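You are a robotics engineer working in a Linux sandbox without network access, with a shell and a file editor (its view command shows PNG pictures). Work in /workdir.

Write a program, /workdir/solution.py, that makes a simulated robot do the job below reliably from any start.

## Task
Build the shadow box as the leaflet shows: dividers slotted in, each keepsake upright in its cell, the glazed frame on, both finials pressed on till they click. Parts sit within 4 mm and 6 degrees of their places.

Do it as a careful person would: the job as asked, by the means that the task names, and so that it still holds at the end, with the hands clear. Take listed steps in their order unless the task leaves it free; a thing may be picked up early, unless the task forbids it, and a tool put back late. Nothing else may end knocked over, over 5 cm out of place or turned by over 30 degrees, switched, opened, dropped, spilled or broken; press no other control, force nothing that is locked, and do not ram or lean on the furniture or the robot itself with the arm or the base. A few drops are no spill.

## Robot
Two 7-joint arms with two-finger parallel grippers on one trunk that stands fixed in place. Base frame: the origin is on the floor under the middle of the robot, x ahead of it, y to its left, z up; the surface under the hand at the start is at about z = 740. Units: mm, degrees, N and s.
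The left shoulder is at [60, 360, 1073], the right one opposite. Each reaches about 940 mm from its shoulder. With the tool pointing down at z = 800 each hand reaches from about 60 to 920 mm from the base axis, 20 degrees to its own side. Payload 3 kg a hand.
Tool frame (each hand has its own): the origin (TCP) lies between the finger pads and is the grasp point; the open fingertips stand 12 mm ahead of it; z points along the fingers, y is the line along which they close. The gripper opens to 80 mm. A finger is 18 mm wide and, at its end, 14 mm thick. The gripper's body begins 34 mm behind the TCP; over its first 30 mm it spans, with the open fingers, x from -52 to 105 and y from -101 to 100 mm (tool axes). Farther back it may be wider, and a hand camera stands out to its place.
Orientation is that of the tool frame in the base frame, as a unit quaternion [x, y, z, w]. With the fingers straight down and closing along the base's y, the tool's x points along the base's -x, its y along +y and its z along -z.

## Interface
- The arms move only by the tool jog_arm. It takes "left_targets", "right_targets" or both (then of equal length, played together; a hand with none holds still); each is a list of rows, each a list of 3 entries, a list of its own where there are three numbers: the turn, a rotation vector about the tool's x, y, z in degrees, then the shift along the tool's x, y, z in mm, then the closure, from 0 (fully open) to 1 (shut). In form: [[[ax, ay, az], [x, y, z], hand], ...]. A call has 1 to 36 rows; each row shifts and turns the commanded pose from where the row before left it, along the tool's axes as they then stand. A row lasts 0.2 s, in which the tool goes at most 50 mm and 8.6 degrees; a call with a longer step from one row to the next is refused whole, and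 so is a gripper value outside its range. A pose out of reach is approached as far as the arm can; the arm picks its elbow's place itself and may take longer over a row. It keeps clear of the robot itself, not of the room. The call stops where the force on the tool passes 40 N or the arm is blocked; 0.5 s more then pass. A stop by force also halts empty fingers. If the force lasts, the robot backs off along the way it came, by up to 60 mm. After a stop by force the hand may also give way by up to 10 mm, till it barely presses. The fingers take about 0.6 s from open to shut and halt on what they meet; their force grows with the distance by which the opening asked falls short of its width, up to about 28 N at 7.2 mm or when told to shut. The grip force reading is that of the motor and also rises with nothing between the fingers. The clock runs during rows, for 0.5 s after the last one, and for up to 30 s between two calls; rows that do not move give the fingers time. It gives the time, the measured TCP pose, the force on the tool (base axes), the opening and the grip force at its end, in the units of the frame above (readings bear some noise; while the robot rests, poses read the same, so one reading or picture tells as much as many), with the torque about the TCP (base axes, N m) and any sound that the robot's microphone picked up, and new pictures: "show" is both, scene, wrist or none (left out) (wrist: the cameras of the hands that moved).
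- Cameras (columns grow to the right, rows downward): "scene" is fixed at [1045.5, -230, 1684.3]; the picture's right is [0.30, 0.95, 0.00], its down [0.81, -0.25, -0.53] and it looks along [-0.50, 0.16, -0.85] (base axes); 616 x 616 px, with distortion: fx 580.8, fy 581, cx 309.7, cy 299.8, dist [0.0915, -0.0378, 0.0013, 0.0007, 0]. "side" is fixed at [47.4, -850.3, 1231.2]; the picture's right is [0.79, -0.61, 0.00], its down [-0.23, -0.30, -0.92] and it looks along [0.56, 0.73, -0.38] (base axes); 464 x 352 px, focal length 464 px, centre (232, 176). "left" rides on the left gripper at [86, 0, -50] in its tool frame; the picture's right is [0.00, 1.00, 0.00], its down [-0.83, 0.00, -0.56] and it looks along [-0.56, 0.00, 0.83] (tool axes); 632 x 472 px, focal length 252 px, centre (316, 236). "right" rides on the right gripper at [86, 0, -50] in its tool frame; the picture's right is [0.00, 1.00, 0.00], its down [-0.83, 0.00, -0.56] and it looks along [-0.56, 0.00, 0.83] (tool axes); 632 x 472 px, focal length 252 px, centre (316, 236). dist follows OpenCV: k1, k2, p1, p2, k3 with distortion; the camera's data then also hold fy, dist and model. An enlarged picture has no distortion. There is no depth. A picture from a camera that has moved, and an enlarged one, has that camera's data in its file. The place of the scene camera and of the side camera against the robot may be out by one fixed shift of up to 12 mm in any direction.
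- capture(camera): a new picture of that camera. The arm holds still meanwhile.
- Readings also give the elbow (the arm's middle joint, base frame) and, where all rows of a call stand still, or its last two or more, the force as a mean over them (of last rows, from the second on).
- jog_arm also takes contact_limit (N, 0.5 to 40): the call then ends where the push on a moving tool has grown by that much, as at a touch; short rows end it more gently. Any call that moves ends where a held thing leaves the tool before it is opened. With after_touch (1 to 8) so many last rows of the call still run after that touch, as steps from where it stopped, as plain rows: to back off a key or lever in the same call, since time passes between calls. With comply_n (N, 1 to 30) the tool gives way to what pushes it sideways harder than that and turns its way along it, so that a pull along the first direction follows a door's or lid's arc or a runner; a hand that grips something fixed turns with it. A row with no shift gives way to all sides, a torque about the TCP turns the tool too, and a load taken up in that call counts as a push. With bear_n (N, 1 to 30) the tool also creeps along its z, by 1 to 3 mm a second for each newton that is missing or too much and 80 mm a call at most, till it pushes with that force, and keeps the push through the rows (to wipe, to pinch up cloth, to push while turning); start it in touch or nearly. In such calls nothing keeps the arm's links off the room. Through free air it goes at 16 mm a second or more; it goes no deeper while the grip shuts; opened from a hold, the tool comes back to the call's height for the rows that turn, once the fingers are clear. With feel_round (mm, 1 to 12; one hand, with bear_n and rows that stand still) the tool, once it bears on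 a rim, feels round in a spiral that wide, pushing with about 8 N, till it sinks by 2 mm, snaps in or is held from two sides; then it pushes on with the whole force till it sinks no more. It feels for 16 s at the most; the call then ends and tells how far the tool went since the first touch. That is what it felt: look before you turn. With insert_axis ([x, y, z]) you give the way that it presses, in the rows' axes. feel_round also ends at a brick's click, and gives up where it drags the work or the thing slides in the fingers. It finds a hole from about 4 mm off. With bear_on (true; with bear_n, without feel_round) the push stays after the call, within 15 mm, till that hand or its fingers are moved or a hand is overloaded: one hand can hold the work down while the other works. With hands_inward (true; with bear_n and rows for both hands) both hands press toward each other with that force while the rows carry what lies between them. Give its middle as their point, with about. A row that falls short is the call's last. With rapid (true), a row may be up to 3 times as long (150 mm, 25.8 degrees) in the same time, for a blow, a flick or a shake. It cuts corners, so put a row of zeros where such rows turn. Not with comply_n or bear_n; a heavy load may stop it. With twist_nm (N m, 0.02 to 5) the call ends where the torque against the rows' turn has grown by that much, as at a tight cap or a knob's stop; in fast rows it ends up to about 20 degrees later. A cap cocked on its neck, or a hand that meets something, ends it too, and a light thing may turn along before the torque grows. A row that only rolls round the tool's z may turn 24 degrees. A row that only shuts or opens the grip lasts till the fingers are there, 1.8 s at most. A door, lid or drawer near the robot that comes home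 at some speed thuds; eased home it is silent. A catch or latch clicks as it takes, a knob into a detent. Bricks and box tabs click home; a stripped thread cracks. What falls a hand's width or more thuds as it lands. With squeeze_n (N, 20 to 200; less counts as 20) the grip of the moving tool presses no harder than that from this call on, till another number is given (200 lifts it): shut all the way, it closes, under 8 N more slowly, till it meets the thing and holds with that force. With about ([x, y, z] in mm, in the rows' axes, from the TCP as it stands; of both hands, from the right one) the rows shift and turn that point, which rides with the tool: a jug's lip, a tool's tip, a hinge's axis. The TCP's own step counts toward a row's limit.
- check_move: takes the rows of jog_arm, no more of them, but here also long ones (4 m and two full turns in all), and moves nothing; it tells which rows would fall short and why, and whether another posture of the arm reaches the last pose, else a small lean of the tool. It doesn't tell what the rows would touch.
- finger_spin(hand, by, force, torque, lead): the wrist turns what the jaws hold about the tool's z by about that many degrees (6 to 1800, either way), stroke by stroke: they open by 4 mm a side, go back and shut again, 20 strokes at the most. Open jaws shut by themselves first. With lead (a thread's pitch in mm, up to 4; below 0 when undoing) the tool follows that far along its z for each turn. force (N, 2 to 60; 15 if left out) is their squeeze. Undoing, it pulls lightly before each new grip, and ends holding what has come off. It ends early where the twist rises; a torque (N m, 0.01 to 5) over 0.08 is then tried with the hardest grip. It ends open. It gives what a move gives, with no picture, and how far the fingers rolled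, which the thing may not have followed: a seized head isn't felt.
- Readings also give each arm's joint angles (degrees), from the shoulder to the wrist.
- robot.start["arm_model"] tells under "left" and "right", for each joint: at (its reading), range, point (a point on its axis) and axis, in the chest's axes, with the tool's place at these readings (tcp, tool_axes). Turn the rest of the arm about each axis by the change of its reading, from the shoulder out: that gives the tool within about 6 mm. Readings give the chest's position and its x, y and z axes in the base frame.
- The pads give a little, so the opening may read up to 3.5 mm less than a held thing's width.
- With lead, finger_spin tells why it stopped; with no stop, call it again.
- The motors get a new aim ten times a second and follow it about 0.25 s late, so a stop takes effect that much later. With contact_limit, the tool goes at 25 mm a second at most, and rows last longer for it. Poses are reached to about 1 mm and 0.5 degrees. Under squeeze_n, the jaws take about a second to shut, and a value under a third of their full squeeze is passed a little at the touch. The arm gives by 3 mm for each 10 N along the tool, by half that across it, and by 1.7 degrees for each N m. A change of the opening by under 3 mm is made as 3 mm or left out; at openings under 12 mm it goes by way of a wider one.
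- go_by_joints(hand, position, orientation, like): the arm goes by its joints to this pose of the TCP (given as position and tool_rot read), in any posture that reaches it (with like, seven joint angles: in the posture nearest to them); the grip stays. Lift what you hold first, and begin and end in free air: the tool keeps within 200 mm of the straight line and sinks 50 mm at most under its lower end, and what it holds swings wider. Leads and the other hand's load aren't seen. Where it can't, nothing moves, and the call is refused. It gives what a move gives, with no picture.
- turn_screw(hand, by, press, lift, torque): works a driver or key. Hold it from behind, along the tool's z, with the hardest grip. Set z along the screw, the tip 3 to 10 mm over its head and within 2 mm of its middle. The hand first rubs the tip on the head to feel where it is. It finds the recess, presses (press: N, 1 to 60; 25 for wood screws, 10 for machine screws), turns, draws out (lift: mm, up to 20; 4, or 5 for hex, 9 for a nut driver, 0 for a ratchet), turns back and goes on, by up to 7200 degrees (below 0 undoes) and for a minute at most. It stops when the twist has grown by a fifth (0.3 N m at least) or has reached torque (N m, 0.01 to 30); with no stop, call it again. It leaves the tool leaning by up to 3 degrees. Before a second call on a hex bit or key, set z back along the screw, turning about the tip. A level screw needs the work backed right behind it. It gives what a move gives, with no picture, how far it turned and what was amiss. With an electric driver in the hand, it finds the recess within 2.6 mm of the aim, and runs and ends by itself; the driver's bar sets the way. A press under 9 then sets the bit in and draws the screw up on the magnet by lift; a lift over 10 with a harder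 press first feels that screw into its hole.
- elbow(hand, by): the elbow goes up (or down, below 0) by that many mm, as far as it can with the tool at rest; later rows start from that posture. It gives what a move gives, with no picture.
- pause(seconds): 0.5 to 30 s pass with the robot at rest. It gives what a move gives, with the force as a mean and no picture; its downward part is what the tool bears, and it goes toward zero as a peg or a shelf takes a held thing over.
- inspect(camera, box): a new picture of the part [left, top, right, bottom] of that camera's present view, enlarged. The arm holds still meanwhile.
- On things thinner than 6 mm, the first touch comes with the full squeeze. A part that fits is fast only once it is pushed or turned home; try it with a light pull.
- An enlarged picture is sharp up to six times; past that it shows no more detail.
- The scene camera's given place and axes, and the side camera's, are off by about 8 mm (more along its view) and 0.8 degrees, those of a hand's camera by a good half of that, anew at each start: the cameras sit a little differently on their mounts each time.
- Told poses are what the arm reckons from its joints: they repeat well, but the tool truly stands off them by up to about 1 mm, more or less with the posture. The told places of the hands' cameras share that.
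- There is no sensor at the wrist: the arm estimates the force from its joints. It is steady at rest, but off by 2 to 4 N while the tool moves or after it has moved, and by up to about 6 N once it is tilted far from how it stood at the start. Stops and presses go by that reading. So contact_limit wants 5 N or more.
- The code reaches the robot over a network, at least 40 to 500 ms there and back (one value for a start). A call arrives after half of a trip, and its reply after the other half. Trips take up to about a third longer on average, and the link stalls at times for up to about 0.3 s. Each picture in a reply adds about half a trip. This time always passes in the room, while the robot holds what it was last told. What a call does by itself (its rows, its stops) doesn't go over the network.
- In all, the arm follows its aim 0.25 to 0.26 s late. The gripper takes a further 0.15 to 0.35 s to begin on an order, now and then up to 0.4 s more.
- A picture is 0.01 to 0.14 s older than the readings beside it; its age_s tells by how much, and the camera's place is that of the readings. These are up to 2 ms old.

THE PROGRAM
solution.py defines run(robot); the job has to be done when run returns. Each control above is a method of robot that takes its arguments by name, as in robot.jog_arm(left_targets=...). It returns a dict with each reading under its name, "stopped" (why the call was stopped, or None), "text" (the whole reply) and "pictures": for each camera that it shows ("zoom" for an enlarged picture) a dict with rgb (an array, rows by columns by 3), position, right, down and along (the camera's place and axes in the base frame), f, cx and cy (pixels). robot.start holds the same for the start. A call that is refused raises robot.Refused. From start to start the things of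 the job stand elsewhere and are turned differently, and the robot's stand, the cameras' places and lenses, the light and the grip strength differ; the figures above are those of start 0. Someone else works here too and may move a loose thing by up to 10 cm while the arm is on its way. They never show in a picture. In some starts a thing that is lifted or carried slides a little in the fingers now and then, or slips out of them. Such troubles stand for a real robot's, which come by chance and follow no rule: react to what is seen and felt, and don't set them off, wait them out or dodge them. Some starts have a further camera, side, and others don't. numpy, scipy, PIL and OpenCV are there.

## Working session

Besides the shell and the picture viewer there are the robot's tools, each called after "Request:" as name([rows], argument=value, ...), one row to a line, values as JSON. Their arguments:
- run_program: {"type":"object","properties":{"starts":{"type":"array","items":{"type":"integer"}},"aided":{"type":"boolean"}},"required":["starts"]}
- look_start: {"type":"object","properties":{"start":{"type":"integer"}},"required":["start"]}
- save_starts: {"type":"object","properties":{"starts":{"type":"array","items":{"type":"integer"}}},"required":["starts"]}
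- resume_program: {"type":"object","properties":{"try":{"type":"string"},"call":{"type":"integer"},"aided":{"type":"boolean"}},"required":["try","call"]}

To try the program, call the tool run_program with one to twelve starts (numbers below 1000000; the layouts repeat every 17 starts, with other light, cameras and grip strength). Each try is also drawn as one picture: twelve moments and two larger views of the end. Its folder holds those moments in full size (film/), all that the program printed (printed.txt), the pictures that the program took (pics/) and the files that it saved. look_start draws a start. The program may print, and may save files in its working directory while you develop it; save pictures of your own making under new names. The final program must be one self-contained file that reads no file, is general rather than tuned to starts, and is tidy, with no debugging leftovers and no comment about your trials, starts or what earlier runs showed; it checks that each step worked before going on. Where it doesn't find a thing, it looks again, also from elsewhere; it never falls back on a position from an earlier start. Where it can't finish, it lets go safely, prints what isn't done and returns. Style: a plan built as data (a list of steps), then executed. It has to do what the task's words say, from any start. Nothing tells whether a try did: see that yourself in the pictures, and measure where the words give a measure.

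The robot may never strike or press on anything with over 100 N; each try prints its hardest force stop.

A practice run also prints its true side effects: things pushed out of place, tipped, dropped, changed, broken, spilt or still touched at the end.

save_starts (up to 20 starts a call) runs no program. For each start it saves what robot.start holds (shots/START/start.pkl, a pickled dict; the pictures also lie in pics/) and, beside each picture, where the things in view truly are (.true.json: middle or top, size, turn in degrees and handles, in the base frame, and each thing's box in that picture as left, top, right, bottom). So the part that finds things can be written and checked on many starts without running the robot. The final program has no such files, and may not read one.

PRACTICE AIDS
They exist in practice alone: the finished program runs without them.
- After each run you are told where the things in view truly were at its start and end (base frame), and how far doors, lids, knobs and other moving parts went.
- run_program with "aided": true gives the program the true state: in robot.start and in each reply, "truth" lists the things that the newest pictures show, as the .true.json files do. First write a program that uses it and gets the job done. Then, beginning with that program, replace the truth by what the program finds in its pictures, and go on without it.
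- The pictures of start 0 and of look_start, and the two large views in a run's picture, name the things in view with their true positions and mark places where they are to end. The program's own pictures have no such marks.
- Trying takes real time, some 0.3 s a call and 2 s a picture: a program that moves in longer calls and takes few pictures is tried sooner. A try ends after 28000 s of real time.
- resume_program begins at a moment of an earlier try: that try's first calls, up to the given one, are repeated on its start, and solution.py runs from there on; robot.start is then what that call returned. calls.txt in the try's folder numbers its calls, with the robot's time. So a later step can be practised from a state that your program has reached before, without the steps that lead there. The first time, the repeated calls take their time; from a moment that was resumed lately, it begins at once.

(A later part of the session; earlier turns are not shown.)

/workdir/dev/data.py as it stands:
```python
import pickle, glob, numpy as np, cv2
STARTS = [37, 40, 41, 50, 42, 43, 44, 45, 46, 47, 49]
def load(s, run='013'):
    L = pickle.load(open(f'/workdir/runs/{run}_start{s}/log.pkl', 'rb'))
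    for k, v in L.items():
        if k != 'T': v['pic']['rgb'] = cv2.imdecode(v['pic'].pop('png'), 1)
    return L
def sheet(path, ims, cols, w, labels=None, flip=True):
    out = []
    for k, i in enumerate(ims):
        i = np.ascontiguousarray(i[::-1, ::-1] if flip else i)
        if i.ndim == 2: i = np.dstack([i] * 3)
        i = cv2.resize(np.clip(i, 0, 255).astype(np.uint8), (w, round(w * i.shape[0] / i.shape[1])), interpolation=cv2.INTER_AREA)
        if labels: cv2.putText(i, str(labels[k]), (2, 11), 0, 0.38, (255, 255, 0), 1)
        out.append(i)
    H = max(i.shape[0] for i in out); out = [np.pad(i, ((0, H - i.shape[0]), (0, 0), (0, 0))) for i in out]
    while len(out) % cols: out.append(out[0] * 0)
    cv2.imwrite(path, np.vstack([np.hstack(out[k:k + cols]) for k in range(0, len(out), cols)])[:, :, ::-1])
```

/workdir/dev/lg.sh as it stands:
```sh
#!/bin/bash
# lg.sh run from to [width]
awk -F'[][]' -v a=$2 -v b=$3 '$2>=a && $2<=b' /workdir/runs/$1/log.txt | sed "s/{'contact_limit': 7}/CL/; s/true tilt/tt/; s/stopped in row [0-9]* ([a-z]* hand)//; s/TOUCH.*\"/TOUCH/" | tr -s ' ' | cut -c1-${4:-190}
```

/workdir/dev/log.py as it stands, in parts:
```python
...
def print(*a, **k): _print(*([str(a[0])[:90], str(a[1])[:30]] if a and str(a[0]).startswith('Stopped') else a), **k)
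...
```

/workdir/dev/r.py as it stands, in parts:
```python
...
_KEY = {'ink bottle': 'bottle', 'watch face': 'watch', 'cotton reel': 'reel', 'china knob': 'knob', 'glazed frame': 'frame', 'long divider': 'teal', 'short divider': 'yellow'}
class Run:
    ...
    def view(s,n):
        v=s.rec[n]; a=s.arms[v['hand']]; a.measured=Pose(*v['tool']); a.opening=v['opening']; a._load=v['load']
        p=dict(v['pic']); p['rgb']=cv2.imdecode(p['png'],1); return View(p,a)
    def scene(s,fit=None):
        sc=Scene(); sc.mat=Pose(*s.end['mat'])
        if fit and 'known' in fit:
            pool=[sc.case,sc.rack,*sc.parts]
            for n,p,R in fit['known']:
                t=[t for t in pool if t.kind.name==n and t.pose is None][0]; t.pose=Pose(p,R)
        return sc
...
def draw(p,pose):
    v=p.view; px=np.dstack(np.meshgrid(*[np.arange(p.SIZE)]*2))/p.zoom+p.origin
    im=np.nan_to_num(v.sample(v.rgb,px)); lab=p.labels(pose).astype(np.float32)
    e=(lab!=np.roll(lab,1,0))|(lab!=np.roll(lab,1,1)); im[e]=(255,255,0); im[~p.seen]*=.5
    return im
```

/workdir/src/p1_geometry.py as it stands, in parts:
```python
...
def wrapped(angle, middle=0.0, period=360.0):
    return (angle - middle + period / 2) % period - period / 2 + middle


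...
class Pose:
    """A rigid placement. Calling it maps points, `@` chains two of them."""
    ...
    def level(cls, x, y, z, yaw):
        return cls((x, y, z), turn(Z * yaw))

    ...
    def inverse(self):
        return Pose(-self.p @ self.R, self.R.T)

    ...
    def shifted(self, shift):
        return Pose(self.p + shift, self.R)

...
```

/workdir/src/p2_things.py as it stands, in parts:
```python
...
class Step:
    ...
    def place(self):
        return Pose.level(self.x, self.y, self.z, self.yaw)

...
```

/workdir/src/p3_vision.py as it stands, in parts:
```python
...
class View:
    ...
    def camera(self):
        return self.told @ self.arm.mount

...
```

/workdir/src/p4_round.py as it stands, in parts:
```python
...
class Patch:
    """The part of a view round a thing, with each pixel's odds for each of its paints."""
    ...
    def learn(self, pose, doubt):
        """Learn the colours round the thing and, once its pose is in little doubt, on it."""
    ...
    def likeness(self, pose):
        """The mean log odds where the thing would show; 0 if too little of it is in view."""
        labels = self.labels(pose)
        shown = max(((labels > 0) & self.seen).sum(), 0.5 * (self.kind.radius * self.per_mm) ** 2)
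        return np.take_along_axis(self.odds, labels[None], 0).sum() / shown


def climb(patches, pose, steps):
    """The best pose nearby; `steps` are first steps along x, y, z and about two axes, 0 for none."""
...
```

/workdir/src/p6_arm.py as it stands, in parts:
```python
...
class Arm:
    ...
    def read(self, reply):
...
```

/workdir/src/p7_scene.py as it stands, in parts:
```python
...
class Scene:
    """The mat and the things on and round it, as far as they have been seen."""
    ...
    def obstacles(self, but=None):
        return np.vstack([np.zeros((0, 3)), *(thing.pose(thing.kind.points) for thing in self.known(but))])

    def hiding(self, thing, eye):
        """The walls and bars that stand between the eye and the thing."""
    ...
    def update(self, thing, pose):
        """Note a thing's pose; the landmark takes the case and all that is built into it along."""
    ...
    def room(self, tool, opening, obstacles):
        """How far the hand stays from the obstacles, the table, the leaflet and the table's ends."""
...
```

```bash
cd /workdir; grep -n -E 'STEP' runs/025_start142/log.txt | tail -2; dev/lg.sh 025_start142 270 480 190 | grep -v -E 'edges|align|elbow' | head -30; echo; dev/lg.sh 025_start143 372 450 210 | grep -v -E 'edges|align' | head -24
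```

```text
140:[225] STEP 4 ink bottle at (66, 58) in the case
176:[302] STEP 5 watch face at (0, 58) in the case
[274] transfer right cost 0.9 open 28.5 drop 0 grip [ 0. 0. 29.5] pick [313.7 44.8 778.2] [0. 0. 0. 0.] put [ 546.2 -117.7 783.5] [ 0. 0. -0. 0.3]
[278] jog right CL [313.7, 45.2, 778.2] F [-1.2, 0.4, 0.4] w 28.9 []
[280] picked w 13.4 short [-0.1 0. -0. ]
[288] jog right CL [545.5, -118.3, 784.0] F [-1.6, -0.8, 5.2] w 13.4 []
[295] examined case [487.9 -52.1 748. ] yaw -89.7 tilt 0.0 ERR [ 0.4 -1. 0.5] tt 0 yaw -90.0
[302] round ink bottle [298, 300, 302] shift [ 0. -1.2 0. ] tilt 0 like [2.6 2.6 2.5] ERR [ 0.5 -1.5 1.1] tt 0 yaw 16.0
[302] examined ink bottle [ 545.4 -119.4 754.7] yaw 0.0 tilt 0.0 ERR [ 0.4 -1.4 1.2] tt 0 yaw 16.0
[302] misplacement [1.8 0.7]
[302] STEP 5 watch face at (0, 58) in the case
[303] check right hand would fall short: row 3, 4, 5 (row 3: the arm would meet the other arm; short by 114.0 mm and 4.0 degrees; no clear posture reaches the last pose fro
[304] check right hand would fall short: row 3, 4, 5 (row 3: the arm would meet the other arm; short by 114.0 mm and 4.0 degrees; no clear posture reaches the last pose fro
[311] round watch face [309, 311] shift [-0.3 -0.7 -3.4] tilt 20 like [2.5 2.4] ERR [ 0.1 -0.6 0.1] tt 19 yaw -46.0
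[316] assign watch face True [455.4 382.1 748. ] yaw 0.0 tilt 0.0
[323] round watch face [319, 321, 323] shift [-0.2 -2.4 -3.6] tilt 21 like [2.4 2.5 2.4] ERR [ 0.1 -0.3 -0.1] tt 19 yaw -46.0
[323] assign watch face False [455.4 382.1 748. ] yaw 0.0 tilt 0.0
[350] assign watch face True [455.4 380.1 748. ] yaw 0.0 tilt 0.0
[353] check right hand would fall short: row 4, 5, 6 (row 4: the arm would meet the other arm; short by 110.0 mm and 4.0 degrees; no clear posture reaches the last pose fro
[354] check right hand would fall short: row 4, 5, 6 (row 4: the arm would meet the other arm; short by 110.0 mm and 4.0 degrees; no clear posture reaches the last pose fro
[359] round watch face [357, 359] shift [-0.3 -0.6 -3.7] tilt 19 like [2.5 2.4] ERR [ 0.1 -0.5 -0.2] tt 19 yaw -46.0
[359] assign watch face True [425.4 22.1 748. ] yaw 0.0 tilt 0.0
[366] round watch face [362, 364, 366] shift [0.5 2.1 0.5] tilt 41 like [2.6 1.5 2.4] ERR [ -29.1 -355.8 4. ] tt 19 yaw -46.0
[366] assign watch face True [ 429.4 -119.9 748. ] yaw 0.0 tilt 0.0
[375] round watch face [371, 373, 375] shift [ 10.3 -16.3 -7. ] tilt 97 like [1.5 1.2 1.8] ERR [ -15.3 -516.2 -3.5] tt 19 yaw -46.0
[401] assign watch face True [ 305.4 -409.9 748. ] yaw 0.0 tilt 0.0
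[410] round watch face [406, 408, 410] shift [ 26.1 127.8 -60.8] tilt 70 like [0. 0. 0.] ERR [-123.5 -662.1 -57.3] tt 19 yaw -46.0
[410] assign watch face False [ 305.4 -409.9 748. ] yaw 0.0 tilt 0.0
[410] assign watch face False [ 305.4 -409.9 748. ] yaw 0.0 tilt 0.0
[437] assign watch face True [423.4 -49.9 748. ] yaw 0.0 tilt 0.0
[444] round watch face [440, 442, 444] shift [ 8.9 4.7 -45. ] tilt 47 like [-0. 1. -0.2] ERR [ -22.8 -425.2 -41.5] tt 19 yaw -46.0
[444] assign watch face False [423.4 -49.9 748. ] yaw 0.0 tilt 0.0

[372] round thimble [370, 372] shift [ 0.2 1.6 -2.9] tilt 93 like [2.5 2.7] ERR [ 0.7 2.1 -0.9] tt 96 yaw -1.0
[372] examined thimble [581.4 437.2 748.7] yaw -91.6 tilt 92.8 ERR [ 0.7 2.1 -0.9] tt 96 yaw -1.0
[372] misplacement [509.6 16.9]
[372] ASIDE thimble
[373] transfer left cost 51.8 open 34 drop 0 grip [6. 0. 9.4] pick [581.7 446.9 754.2] [ -6.8 0.2 0. -91.6] put [461.2 366.2 764.4] [ -32.9 -45.3 0. -216. ]
[377] jog left CL [581.6, 447.7, 753.6] F [-1.2, 0.5, 1.5] w 33.8 []
[379] picked w 19.2 short [-0.5 0. 0.6]
[380] jog left {} [581.8, 445.3, 774.5] F [-2.5, 0.1, -0.9] w 19.2 ['the left forearm leant on something, up to 67 N', 'hardest press of base, trunk or arm so far: 31 N', ': the arm was blocked (forearm on some
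[380] SETBACK : the arm was blocked (forearm on something outside); the commanded pose is now the measured one
[381] jog left {} [581.9, 447.1, 825.9] F [-0.4, 0.0, 0.5] w 19.2 ['hardest press of base, trunk or arm so far: 31 N']
[382] jog left {} [581.8, 447.4, 825.7] F [-0.3, 0.4, 0.6] w 19.2 ['hardest press of base, trunk or arm so far: 31 N']
[383] jog left {} [581.7, 447.2, 784.8] F [-0.2, -0.3, -0.1] w 19.2 ['hardest press of base, trunk or arm so far: 31 N']
[384] jog left CL [581.7, 447.1, 753.6] F [-2.3, -1.2, 5.0] w 19.2 ['hardest press of base, trunk or arm so far: 31 N']
[385] jog left {} [581.7, 447.0, 753.6] F [-0.6, -1.2, 1.3] w 27.2 ['hardest press of base, trunk or arm so far: 31 N']
[386] jog left {} [581.7, 447.0, 787.2] F [-0.9, 0.2, -1.4] w 27.2 ['hardest press of base, trunk or arm so far: 31 N']
[387] jog left {} [581.7, 446.6, 822.9] F [-0.2, 1.9, -0.8] w 27.2 ['hardest press of base, trunk or arm so far: 31 N']
[388] jog right {} [429.4, -400.4, 998.6] F [-0.5, 0.2, 1.7] w 80.0 ['hardest press of base, trunk or arm so far: 31 N']
[390] elbow {'hand': 'left', 'by': 150} [225.0, 511.2, 1310.8] [236.8, 466.0, 1326.0] ['left hand out of reach, approached as far as the arm can: row 1', 'hardest press of base, trunk or arm so far: 31 N']
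[391] jog left {} [626.0, 79.0, 930.2] F [-1.5, -0.3, -0.6] w 79.8 ['hardest press of base, trunk or arm so far: 31 N']
[393] jog left {} [625.9, -70.8, 930.3] F [-2.5, -0.2, -2.2] w 79.8 ['hardest press of base, trunk or arm so far: 31 N']
[394] examined case [591.6 4.7 748. ] yaw -90.1 tilt 0.0 ERR [0.1 1.7 0.5] tt 0 yaw -90.0
[396] jog left {} [617.8, 357.3, 879.2] F [-0.6, 1.2, -1.5] w 79.8 ['hardest press of base, trunk or arm so far: 31 N']
[397] jog left {} [616.8, 447.7, 868.2] F [-0.9, 1.7, -1.3] w 79.8 ['hardest press of base, trunk or arm so far: 31 N']
[399] elbow {'hand': 'left', 'by': 150} [268.1, 410.0, 1320.1] [268.1, 410.0, 1320.1] ['left hand out of reach, approached as far as the arm can: row 1', 'hardest press of base, trunk or arm so far: 31 N']
```

```bash
cd /workdir; python - <<'E'
import pickle
L=pickle.load(open('runs/025_start143/log.pkl','rb'))
for j in L['joints']:
    if 366<=j[0]<=391 : print(j[0],j[1][:3],j[2][0],j[2][2],j[2][3])
print(L['end']['mat'])
E
grep -E 'leant|SETBACK|ASIDE|transfer|STEP' runs/025_start143/log.txt | cut -c1-170 | sed -n '16,46p'; grep -n -i -E 'thimble' truth_all.txt | cut -c1-110; ls runs/025_start143/film
```

```text
368 jog [622.5, 357.1, 867.9] [272.1, 317.1, 1317.0] [18.7, 27.5, -19.8, 111.8, 10.9, 57.7, -7.2]
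369 jog [615.9, 447.1, 868.3] [276.9, 340.1, 1316.0] [14.0, 28.1, -23.9, 111.9, 10.7, 57.5, -15.8]
371 jog [581.2, 372.4, 849.0] [233.1, 326.0, 1348.0] [20.6, 18.7, -20.9, 132.9, 13.5, 30.4, -11.0]
374 jog [581.4, 449.3, 775.4] [281.9, 400.2, 1309.0] [-10.3, 29.2, 0.3, 128.2, 16.6, 25.1, -116.9]
375 jog [581.9, 449.6, 777.8] [281.0, 397.8, 1309.8] [-9.8, 28.8, -0.2, 128.4, 16.1, 25.1, -116.2]
377 jog [581.6, 447.7, 753.6] [295.1, 401.8, 1295.9] [-10.3, 32.4, 0.7, 127.4, 16.6, 22.5, -116.7]
378 jog [582.1, 447.4, 753.6] [295.1, 401.8, 1295.9] [-10.3, 32.4, 0.7, 127.3, 16.6, 22.5, -116.7]
379 jog [581.9, 446.9, 773.9] [282.9, 398.9, 1307.8] [-10.0, 29.4, 0.3, 128.3, 15.9, 24.5, -115.8]
380 jog [581.8, 445.3, 774.5] [250.1, 523.1, 1282.0] [-52.2, 37.9, 37.6, 126.9, -35.4, 28.8, -79.9]
381 jog [581.9, 447.1, 825.9] [223.0, 513.0, 1311.0] [-58.4, 31.6, 45.0, 129.0, -28.6, 33.3, -84.0]
382 jog [581.8, 447.4, 825.7] [223.0, 513.0, 1311.0] [-58.3, 31.6, 44.9, 129.0, -28.7, 33.2, -84.0]
383 jog [581.7, 447.2, 784.8] [243.9, 522.2, 1287.8] [-53.5, 36.6, 39.0, 127.5, -33.3, 29.4, -81.3]
384 jog [581.7, 447.1, 753.6] [260.9, 527.0, 1269.1] [-50.1, 40.5, 34.7, 125.8, -36.3, 26.7, -79.5]
385 jog [581.7, 447.0, 753.6] [260.9, 527.0, 1269.1] [-50.1, 40.5, 34.7, 125.8, -36.3, 26.7, -79.5]
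386 jog [581.7, 447.0, 787.2] [242.8, 521.1, 1290.1] [-53.6, 36.2, 39.1, 127.6, -32.7, 29.5, -81.7]
387 jog [581.7, 446.6, 822.9] [225.0, 511.2, 1310.8] [-57.4, 31.6, 44.0, 129.1, -28.4, 32.7, -84.1]
388 jog [581.7, 446.6, 822.9] [225.0, 511.2, 1310.8] [-57.4, 31.6, 44.0, 129.0, -28.3, 32.7, -84.2]
390 elb [582.3, 446.5, 823.5] [236.8, 466.0, 1326.0] [-42.4, 25.9, 30.1, 129.9, -12.1, 29.8, -95.4]
391 jog [626.0, 79.0, 930.2] [289.1, 301.2, 1298.9] [7.3, 32.4, 20.8, 94.1, -4.9, 68.8, 28.7]
(array([555.84088394,   2.63840723, 739.99998599]), array([[ 6.45193574e-04, -9.99999792e-01, -5.14272902e-07],
       [ 9.99999792e-01,  6.45193574e-04, -5.35304911e-07],
       [ 5.35636605e-07, -5.13927419e-07,  1.00000000e+00]]))
[372]   ASIDE thimble
[373]   transfer left cost 51.8 open 34 drop 0 grip [6.  0.  9.4] pick [581.7 446.9 754.2] [ -6.8   0.2   0.  -91.6] put [461.2 366.2 764.4] [ -32.9  -45.3    0.  -216. ]
[380]       jog left {} [581.8, 445.3, 774.5] F [-2.5, 0.1, -0.9] w 19.2 ['the left forearm leant on something, up to 67 N', 'hardest press of base, trunk or arm so far: 
[380]   SETBACK stopped in row 1 (left hand): the arm was blocked (forearm on something outside); the commanded pose is now the measured one
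[401]   ASIDE thimble
[402]   transfer left cost 51.9 open 34 drop 0 grip [6.  0.  9.4] pick [582.2 447.3 754.1] [ -6.9   0.    0.  -90.1] put [461.2 366.2 764.4] [ -32.9  -45.3    0.  -216. ]
[409]       jog left {} [582.2, 444.0, 774.7] F [-0.6, 0.3, -1.9] w 19.2 ['the left forearm leant on something, up to 58 N', 'hardest press of base, trunk or arm so far: 
[409]   SETBACK stopped in row 1 (left hand): the arm was blocked (forearm on something outside); the commanded pose is now the measured one
[431]   ASIDE thimble
[432]   transfer left cost 52.9 open 34 drop 0 grip [6.  0.  9.4] pick [583.6 447.9 753.8] [ -7.8   0.1   0.  -90.7] put [461.2 366.2 764.4] [ -32.9  -45.3    0.  -216. ]
[443]       jog left {} [583.8, 444.2, 774.9] F [-1.4, -1.2, -1.0] w 19.2 ['the left forearm leant on something, up to 47 N', 'hardest press of base, trunk or arm so far:
[443]   SETBACK stopped in row 1 (left hand): the arm was blocked (forearm on something outside); the commanded pose is now the measured one
[464]   ASIDE thimble
[465]   transfer left cost 51.3 open 34 drop 0 grip [6.  0.  9.4] pick [584.1 448.7 754.5] [ -7.4   0.1   0.  -90.5] put [461.2 366.2 764.4] [ -32.9  -45.3    0.  -216. ]
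[476]       jog left {} [584.1, 446.0, 774.8] F [-0.5, -0.9, 0.5] w 19.2 ['the left forearm leant on something, up to 58 N', 'hardest press of base, trunk or arm so far: 
[476]   SETBACK stopped in row 1 (left hand): the arm was blocked (forearm on something outside); the commanded pose is now the measured one
[500]   ASIDE thimble
[501]   transfer left cost 51.8 open 34 drop 0 grip [6.  0.  9.4] pick [584.6 449.1 754.3] [ -7.3   0.3   0.  -92.1] put [461.2 366.2 764.4] [ -32.9  -45.3    0.  -216. ]
[508]       jog left {} [585.0, 445.6, 775.1] F [-0.7, -1.4, 1.0] w 19.2 ['the left forearm leant on something, up to 59 N', 'hardest press of base, trunk or arm so far: 
[508]   SETBACK stopped in row 1 (left hand): the arm was blocked (forearm on something outside); the commanded pose is now the measured one
[509]       jog left {} [584.4, 446.3, 776.6] F [-1.6, 0.6, 0.2] w 19.2 ['the left forearm leant on something, up to 45 N', 'hardest press of base, trunk or arm so far: 4
[510]       jog left {} [584.8, 449.3, 824.8] F [-0.8, 1.1, -1.4] w 19.2 ['the left forearm leant on something, up to 8 N', 'hardest press of base, trunk or arm so far: 4
[511]       jog left {} [584.4, 449.8, 787.0] F [0.8, 2.0, -1.7] w 19.2 ['the left forearm leant on something, up to 11 N', 'hardest press of base, trunk or arm so far: 4
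[511]   SETBACK stopped in row 3 (left hand): the arm was blocked; the commanded pose is now the measured one
[512]       jog left {} [585.3, 449.6, 826.4] F [0.0, 2.3, -0.2] w 19.2 ['the left forearm leant on something, up to 6 N', 'hardest press of base, trunk or arm so far: 47
[515]       jog left {'contact_limit': 7} [585.5, 448.8, 756.3] F [-0.5, 1.5, -0.5] w 19.2 ['the left forearm leant on something, up to 47 N', 'hardest press of base, tru
[516]       jog left {} [586.1, 449.2, 755.4] F [-0.6, 0.0, -0.9] w 27.2 ['the left forearm leant on something, up to 43 N', 'hardest press of base, trunk or arm so far: 
3:    blue thimble             [466.0, 247.0, 759.0] [21.0, 21.0, 22.0] 77.0 0 [748.0, 770.0] {}
20:    blue thimble             [389.0, 28.0, 759.0] [21.0, 21.0, 22.0] -169.0 0 [748.0, 770.0] {}
37:    blue thimble             [372.0, 206.0, 751.0] [21.0, 21.0, 22.0] -144.0 0 [740.0, 762.0] {}
54:    blue thimble             [516.0, 348.0, 759.0] [21.0, 21.0, 22.0] 118.0 0 [748.0, 770.0] {}
71:    blue thimble             [343.0, -57.0, 759.0] [21.0, 21.0, 22.0] 101.0 0 [748.0, 770.0] {}
88:    blue thimble             [366.0, 316.0, 759.0] [21.0, 21.0, 22.0] 175.0 0 [748.0, 770.0] {}
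105:    blue thimble             [577.0, 89.0, 759.0] [21.0, 21.0, 22.0] 42.0 0 [748.0, 770.0] {}
122:    blue thimble             [581.0, 446.0, 749.0] [21.0, 21.0, 22.0] -1.0 96 [735.0, 763.0] {}
139:    blue thimble             [457.0, 273.0, 759.0] [21.0, 21.0, 22.0] -120.0 0 [748.0, 770.0] {}
156:    blue thimble             [422.0, 164.0, 751.0] [21.0, 21.0, 22.0] -88.0 0 [740.0, 762.0] {}
173:    blue thimble             [453.0, 360.0, 759.0] [21.0, 21.0, 22.0] 41.0 0 [748.0, 770.0] {}
190:    blue thimble             [387.0, 284.0, 759.0] [21.0, 21.0, 22.0] -58.0 0 [748.0, 770.0] {}
207:    blue thimble             [318.0, 263.0, 759.0] [21.0, 21.0, 22.0] 176.0 0 [748.0, 770.0] {}
224:    blue thimble             [731.0, 412.0, 759.0] [21.0, 21.0, 22.0] -4.0 0 [748.0, 770.0] {}
241:    blue thimble             [365.0, 66.0, 759.0] [21.0, 21.0, 22.0] 123.0 0 [748.0, 770.0] {}
258:    blue thimble             [630.0, 249.0, 759.0] [21.0, 21.0, 22.0] -50.0 0 [748.0, 770.0] {}
275:    blue thimble             [693.0, 483.0, 751.0] [21.0, 21.0, 22.0] -147.0 0 [740.0, 762.0] {}
00_0s.png
01_41s.png
02_65s.png
03_122s.png
04_181s.png
05_226s.png
06_323s.png
07_398s.png
08_552s.png
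09_757s.png
10_842s.png
11_890s.png
```

```bash
cd /workdir; cat > dev/t_audit.py <<'E'
exec(open('dev/r.py').read())
from multiprocessing import Pool
def audit(sc,th,views):
    ps=[Patch(v,th.kind,th.pose,7,sc.hiding(th,v.camera.p)) for v in views]
    pose=climb(ps,th.pose,(3,3,0,0,0))
    for p in ps: p.learn(pose,1.5)
    pose=climb(ps,pose,(1,1,0,0,0))
    return pose,ps
def job(name):
    R=Run(name); out=[]; seen=set()
    for f in R.fits:
        if f['kind']!='glazed frame' or len(f['views'])<2 or abs(f['end'][0][2]-782)>0.05 or f['views'][0] in seen or len(seen)>=3: continue
        seen.add(f['views'][0]); views=[R.view(n) for n in f['views']]
        sc=R.scene(); case=Pose(*R.end['things'][0][0]); fr=Pose(*f['end']); fr=Pose.level(*fr.p,wrapped(fr.yaw,case.yaw,180))
        for t,st in zip(sc.parts[:14],PLAN): t.place=st.place
        sc.update(sc.frame,fr)
        T=R.rec[f['views'][0]]['truth']+R.rec[f['views'][1]]['truth']
        c=[t for t in T if 'case' in t['name']][0]; C=Pose.level(*c['centre'][:2],748,wrapped(c['yaw'],case.yaw,180))@Pose((0,-9.5,0))
        ims=[]
        for th in sc.parts[4:13]:
            pose,ps=audit(sc,th,views)
            ts=[t for t in T if _KEY.get(th.kind.name,th.kind.name) in t['name']]
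            if not ts: continue
            true=(C.inverse(ts[0]['centre'])-th.place.p)[:2]; got=(sc.case.pose.inverse(pose.p)-th.place.p)[:2]
            out.append((name[-3:],f['views'][0],th.kind.name,true,got,[p.likeness(pose) for p in ps],np.hstack([draw(p,pose) for p in ps])))
    return out
if __name__=='__main__':
    names=[n.split('/')[1] for n in sorted(glob.glob('runs/025*/log.pkl')+glob.glob('runs/020*/log.pkl'))]
    res=sum(Pool(2).map(job,names),[]); pickle.dump(res,open('/tmp/aud.pkl','wb'))
    for st in PLAN[4:13]:
        e=np.array([r[4]-r[3] for r in res if r[2]==st.kind.name]); l=np.array([r[5] for r in res if r[2]==st.kind.name])
        print(st.kind.name,len(e),'mean',e.mean(0),'sd',e.std(0),'max',np.linalg.norm(e,axis=1).max().round(1),'like min/med',l.max(1).min().round(1),np.median(l).round(1))
    for r in res:
        if np.linalg.norm(r[4])>2.8 or np.linalg.norm(r[3])>2.8: print(*r[:5],np.array(r[5]))
E
time python dev/t_audit.py | cut -c1-120 | head -60
```

```text
ink bottle 42 mean [0.3 0.2] sd [0.8 1. ] max 2.8 like min/med 2.5 2.5
watch face 42 mean [ 0.  -0.2] sd [0.8 0.9] max 2.4 like min/med 1.9 2.4
cotton reel 42 mean [-0.3  0.1] sd [0.8 1. ] max 2.8 like min/med 2.4 2.6
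thimble 42 mean [0.6 0.2] sd [0.9 1. ] max 3.1 like min/med 2.2 2.2
rose 42 mean [0.2 0. ] sd [0.7 1. ] max 2.5 like min/med 2.7 2.8
toadstool 42 mean [0.  0.1] sd [0.9 1. ] max 2.5 like min/med 2.7 2.7
nest 42 mean [0.2 0.1] sd [0.6 0.9] max 1.8 like min/med 1.5 1.6
china knob 42 mean [ 0.  -0.1] sd [0.6 0.9] max 1.9 like min/med 2.7 2.7
cog 42 mean [ 0.  -0.2] sd [0.7 1. ] max 2.4 like min/med 2.2 2.3
131 698 thimble [0.  0.5] [2.7 2. ] [2.  2.3]
131 734 cotton reel [-1.8 -3.7] [-2.4 -3.7] [2.5 2.8]
132 722 toadstool [-1.  -2.5] [-1.5 -2.5] [2.8 2.6]
132 889 toadstool [-1.  -2.5] [-1.1 -2.6] [2.9 2.6]
132 1057 toadstool [-1.  -2.5] [-1.5 -2.8] [2.8 2.6]
137 699 thimble [ 2.  -1.5] [2.8 0.8] [2.2 2.4]
140 704 rose [-3.2 -0.4] [-1.8 -0.3] [2.8 2.8]
140 717 rose [-3.2 -0.4] [-1.5 -0.5] [2.8 2.8]
140 740 rose [-3.2 -0.4] [-1.7 -0.3] [2.8 2.8]
150 670 ink bottle [-5.   0.5] [-4.  1.] [2.3 2.7]
150 670 watch face [-6.   1.5] [-5.3  1.2] [2.3 2.1]
150 670 cotton reel [-5.   1.5] [-4.6  2. ] [2.6 2.8]
150 683 ink bottle [-5.   0.5] [-4.   0.9] [2.4 2.7]
150 683 watch face [-6.   1.5] [-5.1  1.2] [2.3 2.1]
150 683 cotton reel [-5.   1.5] [-4.5  2. ] [2.5 2.8]
150 704 ink bottle [-5.   0.5] [-3.9  0.9] [2.3 2.6]
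150 704 watch face [-6.   1.5] [-5.1  1.3] [2.2 2.1]
150 704 cotton reel [-5.   1.5] [-4.5  2. ] [2.5 2.8]
real	0m31.713s
user	0m50.110s
sys	0m4.444s
```

```bash
cd /workdir; grep -h -A14 -E 'STEP (8|9|5) ' runs/025_start1{36,37,38,39,50}/log.txt runs/020_start129/log.txt | grep -E 'transfer' | cut -c1-200 | sed 's/pick.*put/put/'; grep -A32 'STEP 8 ' runs/025_start150/log.txt | grep -E 'jog|SETB' | cut -c1-230
```

```text
[355]   transfer left cost 51.0 open 49.8 drop 24 grip [ 0.  0. 17.] put [697.1 -49.1 795. ] [ 0. -0.  0. -1.]
[489]   transfer right cost 9.9 open 47.2 drop 2 grip [ 0.  0. 21.] put [639.1 -48.1 777. ] [ 0. -0.  0. 35.]
[533]   transfer left cost 5.9 open 46.2 drop 0 grip [ 0.  0. 23.] put [640.3  17.  777. ] [ 0.  -0.   0.  35.2]
[336]   transfer left cost 50.0 open 49.8 drop 24 grip [ 0.  0. 17.] put [644.4  -2.  795. ] [-0.   0.   0.  -0.4]
[464]   transfer right cost 9.9 open 47.2 drop 2 grip [ 0.  0. 21.] put [586.5  -1.2 777. ] [-0.   0.   0.  35.7]
[509]   transfer left cost 5.9 open 46.2 drop 0 grip [ 0.  0. 23.] put [586.3  63.5 777. ] [ 0.   0.  -0.  35.6]
[317]   transfer left cost 50.0 open 49.8 drop 24 grip [ 0.  0. 17.] put [645.3   0.5 795. ] [-0.  -0.   0.   0.5]
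[462]   transfer left cost 12.1 open 47.2 drop 2 grip [ 0.  0. 21.] put [587.7   1.  777. ] [ -0.    0.    0.  -35.6]
[507]   transfer left cost 5.9 open 46.2 drop 0 grip [ 0.  0. 23.] put [587.2  66.8 777. ] [ -0.    0.    0.  -35.7]
[289]   transfer left cost 54.6 open 49.8 drop 26 grip [ 0.  0. 17.] put [ 635.1 -129.3  797. ] [ 0.   0.  -0.  -0.2]
[418]   transfer right cost 10.5 open 47.2 drop 2 grip [ 0.  0. 21.] put [635.5 -71.3 777. ] [ 0.   0.  -0.  53.8]
[462]   transfer left cost 7.9 open 46.2 drop 0 grip [ 0.  0. 23.] put [703.1 -71.2 777. ] [ -0.   -0.    0.  -53.7]
[302]   transfer left cost 50.0 open 49.8 drop 24 grip [ 0.  0. 17.] put [547.5   1.1 795. ] [-0.   0.   0.  -0.3]
[429]   transfer left cost 11.1 open 47.2 drop 2 grip [ 0.  0. 21.] put [489.6   2.6 777. ] [-0.   0.   0.  35.7]
[477]   transfer left cost 13.2 open 46.2 drop 0 grip [ 0.  0. 23.] put [489.3  68.5 777. ] [ 0.  -0.   0.  35.9]
[307]   transfer left cost 48.0 open 49.8 drop 24 grip [ 0.  0. 17.] put [596.8   1.4 795. ] [-0.  -0.   0.   0.4]
[436]   transfer right cost 8.9 open 47.2 drop 2 grip [ 0.  0. 21.] put [538.8   0.9 777. ] [ -0.    0.    0.  -35.6]
[495]   transfer left cost 5.1 open 46.2 drop 0 grip [ 0.  0. 23.] put [536.2  67.8 777. ] [  0.   -0.    0.  -33.8]
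[436]       jog left {'contact_limit': 7} [289.6, -56.2, 768.6] F [1.5, -0.2, -0.4] w 46.9 []
[446]       jog left {'contact_limit': 7} [490.0, 4.0, 793.0] F [2.6, 1.5, 0.9] w 31.5 ["stopped in row 7 (left hand): TOUCH row's line, as far along as the tool got"]
[447]       jog left {'contact_limit': 12} [488.6, 1.4, 792.1] F [1.7, 0.7, -0.6] w 31.5 []
[448]       jog left {'contact_limit': 12} [489.6, 1.9, 789.1] F [1.4, 0.1, 0.2] w 31.5 []
[449]       jog left {'contact_limit': 7} [489.8, 1.9, 774.9] F [0.4, 0.4, 1.3] w 31.5 []
[450]       jog left {} [489.9, 2.0, 775.2] F [0.4, 1.4, 1.9] w 35.3 ['stopped in row 2 (left hand): the force on the tool passed its limit at 40 N (the readings are from after the stop); the commanded pose is now the measured one
[480]       jog left {'contact_limit': 7} [573.1, 145.1, 770.3] F [0.8, 0.1, 0.0] w 45.8 []
```

```bash
cd /workdir; cat > dev/t_drop.py <<'E'
exec(open('dev/r.py').read())
sc=Scene(); sc.mat=Pose.level(500,0,740,90); sc.case.pose=Pose.level(540,0,748,-90)
for t,st in zip(sc.parts[:4],PLAN): t.place=st.place; t.pose=sc.case.pose@st.place
ob=sc.obstacles()
for st in PLAN[4:13]:
    k=st.kind; g=k.grips[0]; row=[]
    for drop in (0,2,4,6,8,22,24,26):
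        best=max((sc.room((sc.case.pose@st.place@t@g.pose).shifted(Z*(drop-2.5)),g.width+4,ob),i) for i,t in enumerate(k.turns[:10]))
        row.append(f'{drop}:{best[0]:.2f}')
    print(k.name,g.pose.p[2]+754,row)
E
python dev/t_drop.py
```

```text
ink bottle 783.5 ['0:8.35', '2:8.35', '4:8.35', '6:8.35', '8:8.35', '22:43.00', '24:45.00', '26:47.00']
watch face 771.0 ['0:-3.91', '2:-2.98', '4:-2.35', '6:-1.78', '8:-0.75', '22:-0.57', '24:-0.50', '26:1.50']
cotton reel 784.0 ['0:2.00', '2:2.00', '4:2.00', '6:2.00', '8:2.00', '22:43.50', '24:45.50', '26:47.50']
thimble 776.0 ['0:3.16', '2:4.08', '4:5.14', '6:5.32', '8:5.32', '22:6.38', '24:7.12', '26:8.29']
rose 775.0 ['0:-1.64', '2:-0.59', '4:-0.23', '6:0.39', '8:0.39', '22:1.55', '24:3.52', '26:5.51']
toadstool 777.0 ['0:-1.26', '2:-0.12', '4:0.24', '6:0.24', '8:0.24', '22:3.50', '24:5.50', '26:7.50']
nest 781.0 ['0:7.80', '2:7.80', '4:7.80', '6:7.80', '8:7.80', '22:10.15', '24:42.50', '26:44.50']
china knob 777.0 ['0:0.28', '2:1.06', '4:1.56', '6:1.56', '8:1.56', '22:3.68', '24:5.62', '26:7.59']
cog 772.0 ['0:2.38', '2:3.36', '4:4.60', '6:5.84', '8:7.08', '22:7.70', '24:7.70', '26:7.84']
```

```bash
cd /workdir; for f in runs/*/log.txt; do awk -v f=$(basename $(dirname $f)) '/STEP/{s=$4" "$5} /picked/{p=$1} /SETBACK/ && /left the tool|slipped|has been moved|missed/ {print f, s, p, $1, substr($0, index($0,"SETBACK")+8, 60)}' $f; done | cut -c1-130 | head -70; ls runs | wc -l
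```

```text
016_start1 cotton reel [482] [542] the cotton reel has been moved
019_start105 short divider [495] [496] the short divider slipped
019_start105 nest at [865] [902] stopped in row 3 (left hand): the held thing left the tool; 
019_start118 toadstool at [687] [721] the toadstool has been moved
020_start120 short divider [233] [271] the fingers missed the short divider
020_start120 short divider [233] [295] the short divider has been moved
020_start120 short divider [233] [318] the short divider has been moved
020_start120 short divider [233] [343] the short divider has been moved
020_start120 short divider [233] [367] the short divider has been moved
020_start120 short divider [233] [389] the short divider has been moved
020_start120 short divider [233] [411] the short divider has been moved
020_start120 short divider [233] [435] the short divider has been moved
020_start120 short divider [233] [459] the short divider has been moved
020_start120 short divider [233] [483] the short divider has been moved
020_start120 short divider [233] [485] the short divider has been moved
020_start121 long divider [357] [358] stopped in row 1 (left hand): the held thing left the tool; 
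020_start129 finial at [821] [822] stopped in row 10 (right hand): the held thing left the tool
025_start140 glazed frame [618] [663] stopped in row 3 (right hand): the held thing left the tool;
025_start141 long divider [105] [107] stopped in row 3 (left hand): the held thing left the tool; 
025_start144 nest at [473] [514] the nest has been moved
025_start147 finial at [703] [733] the finial has been moved
025_start149 finial at [650] [679] the finial has been moved
74
```

```bash
cd /workdir; cat dev/sub.py; cat > /tmp/ed.py <<'E'
import sys; sys.path.insert(0,'dev')
from sub import *
E
grep -n "def " dev/sub.py
```

```text
def sub(f,a,b,n=1):
    f='/workdir/'+f; s=open(f).read(); assert s.count(a)>=1,(f,a); open(f,'w').write(s.replace(a,b) if n==0 else s.replace(a,b,n))
def between(f,a,b,new):
    """replace from the start of a up to the start of b (None: end of file)"""
    f='/workdir/'+f; s=open(f).read(); i=s.index(a); j=s.index(b,i+1) if b else len(s); open(f,'w').write(s[:i]+new+s[j:])
1:def sub(f,a,b,n=1):
3:def between(f,a,b,new):
```

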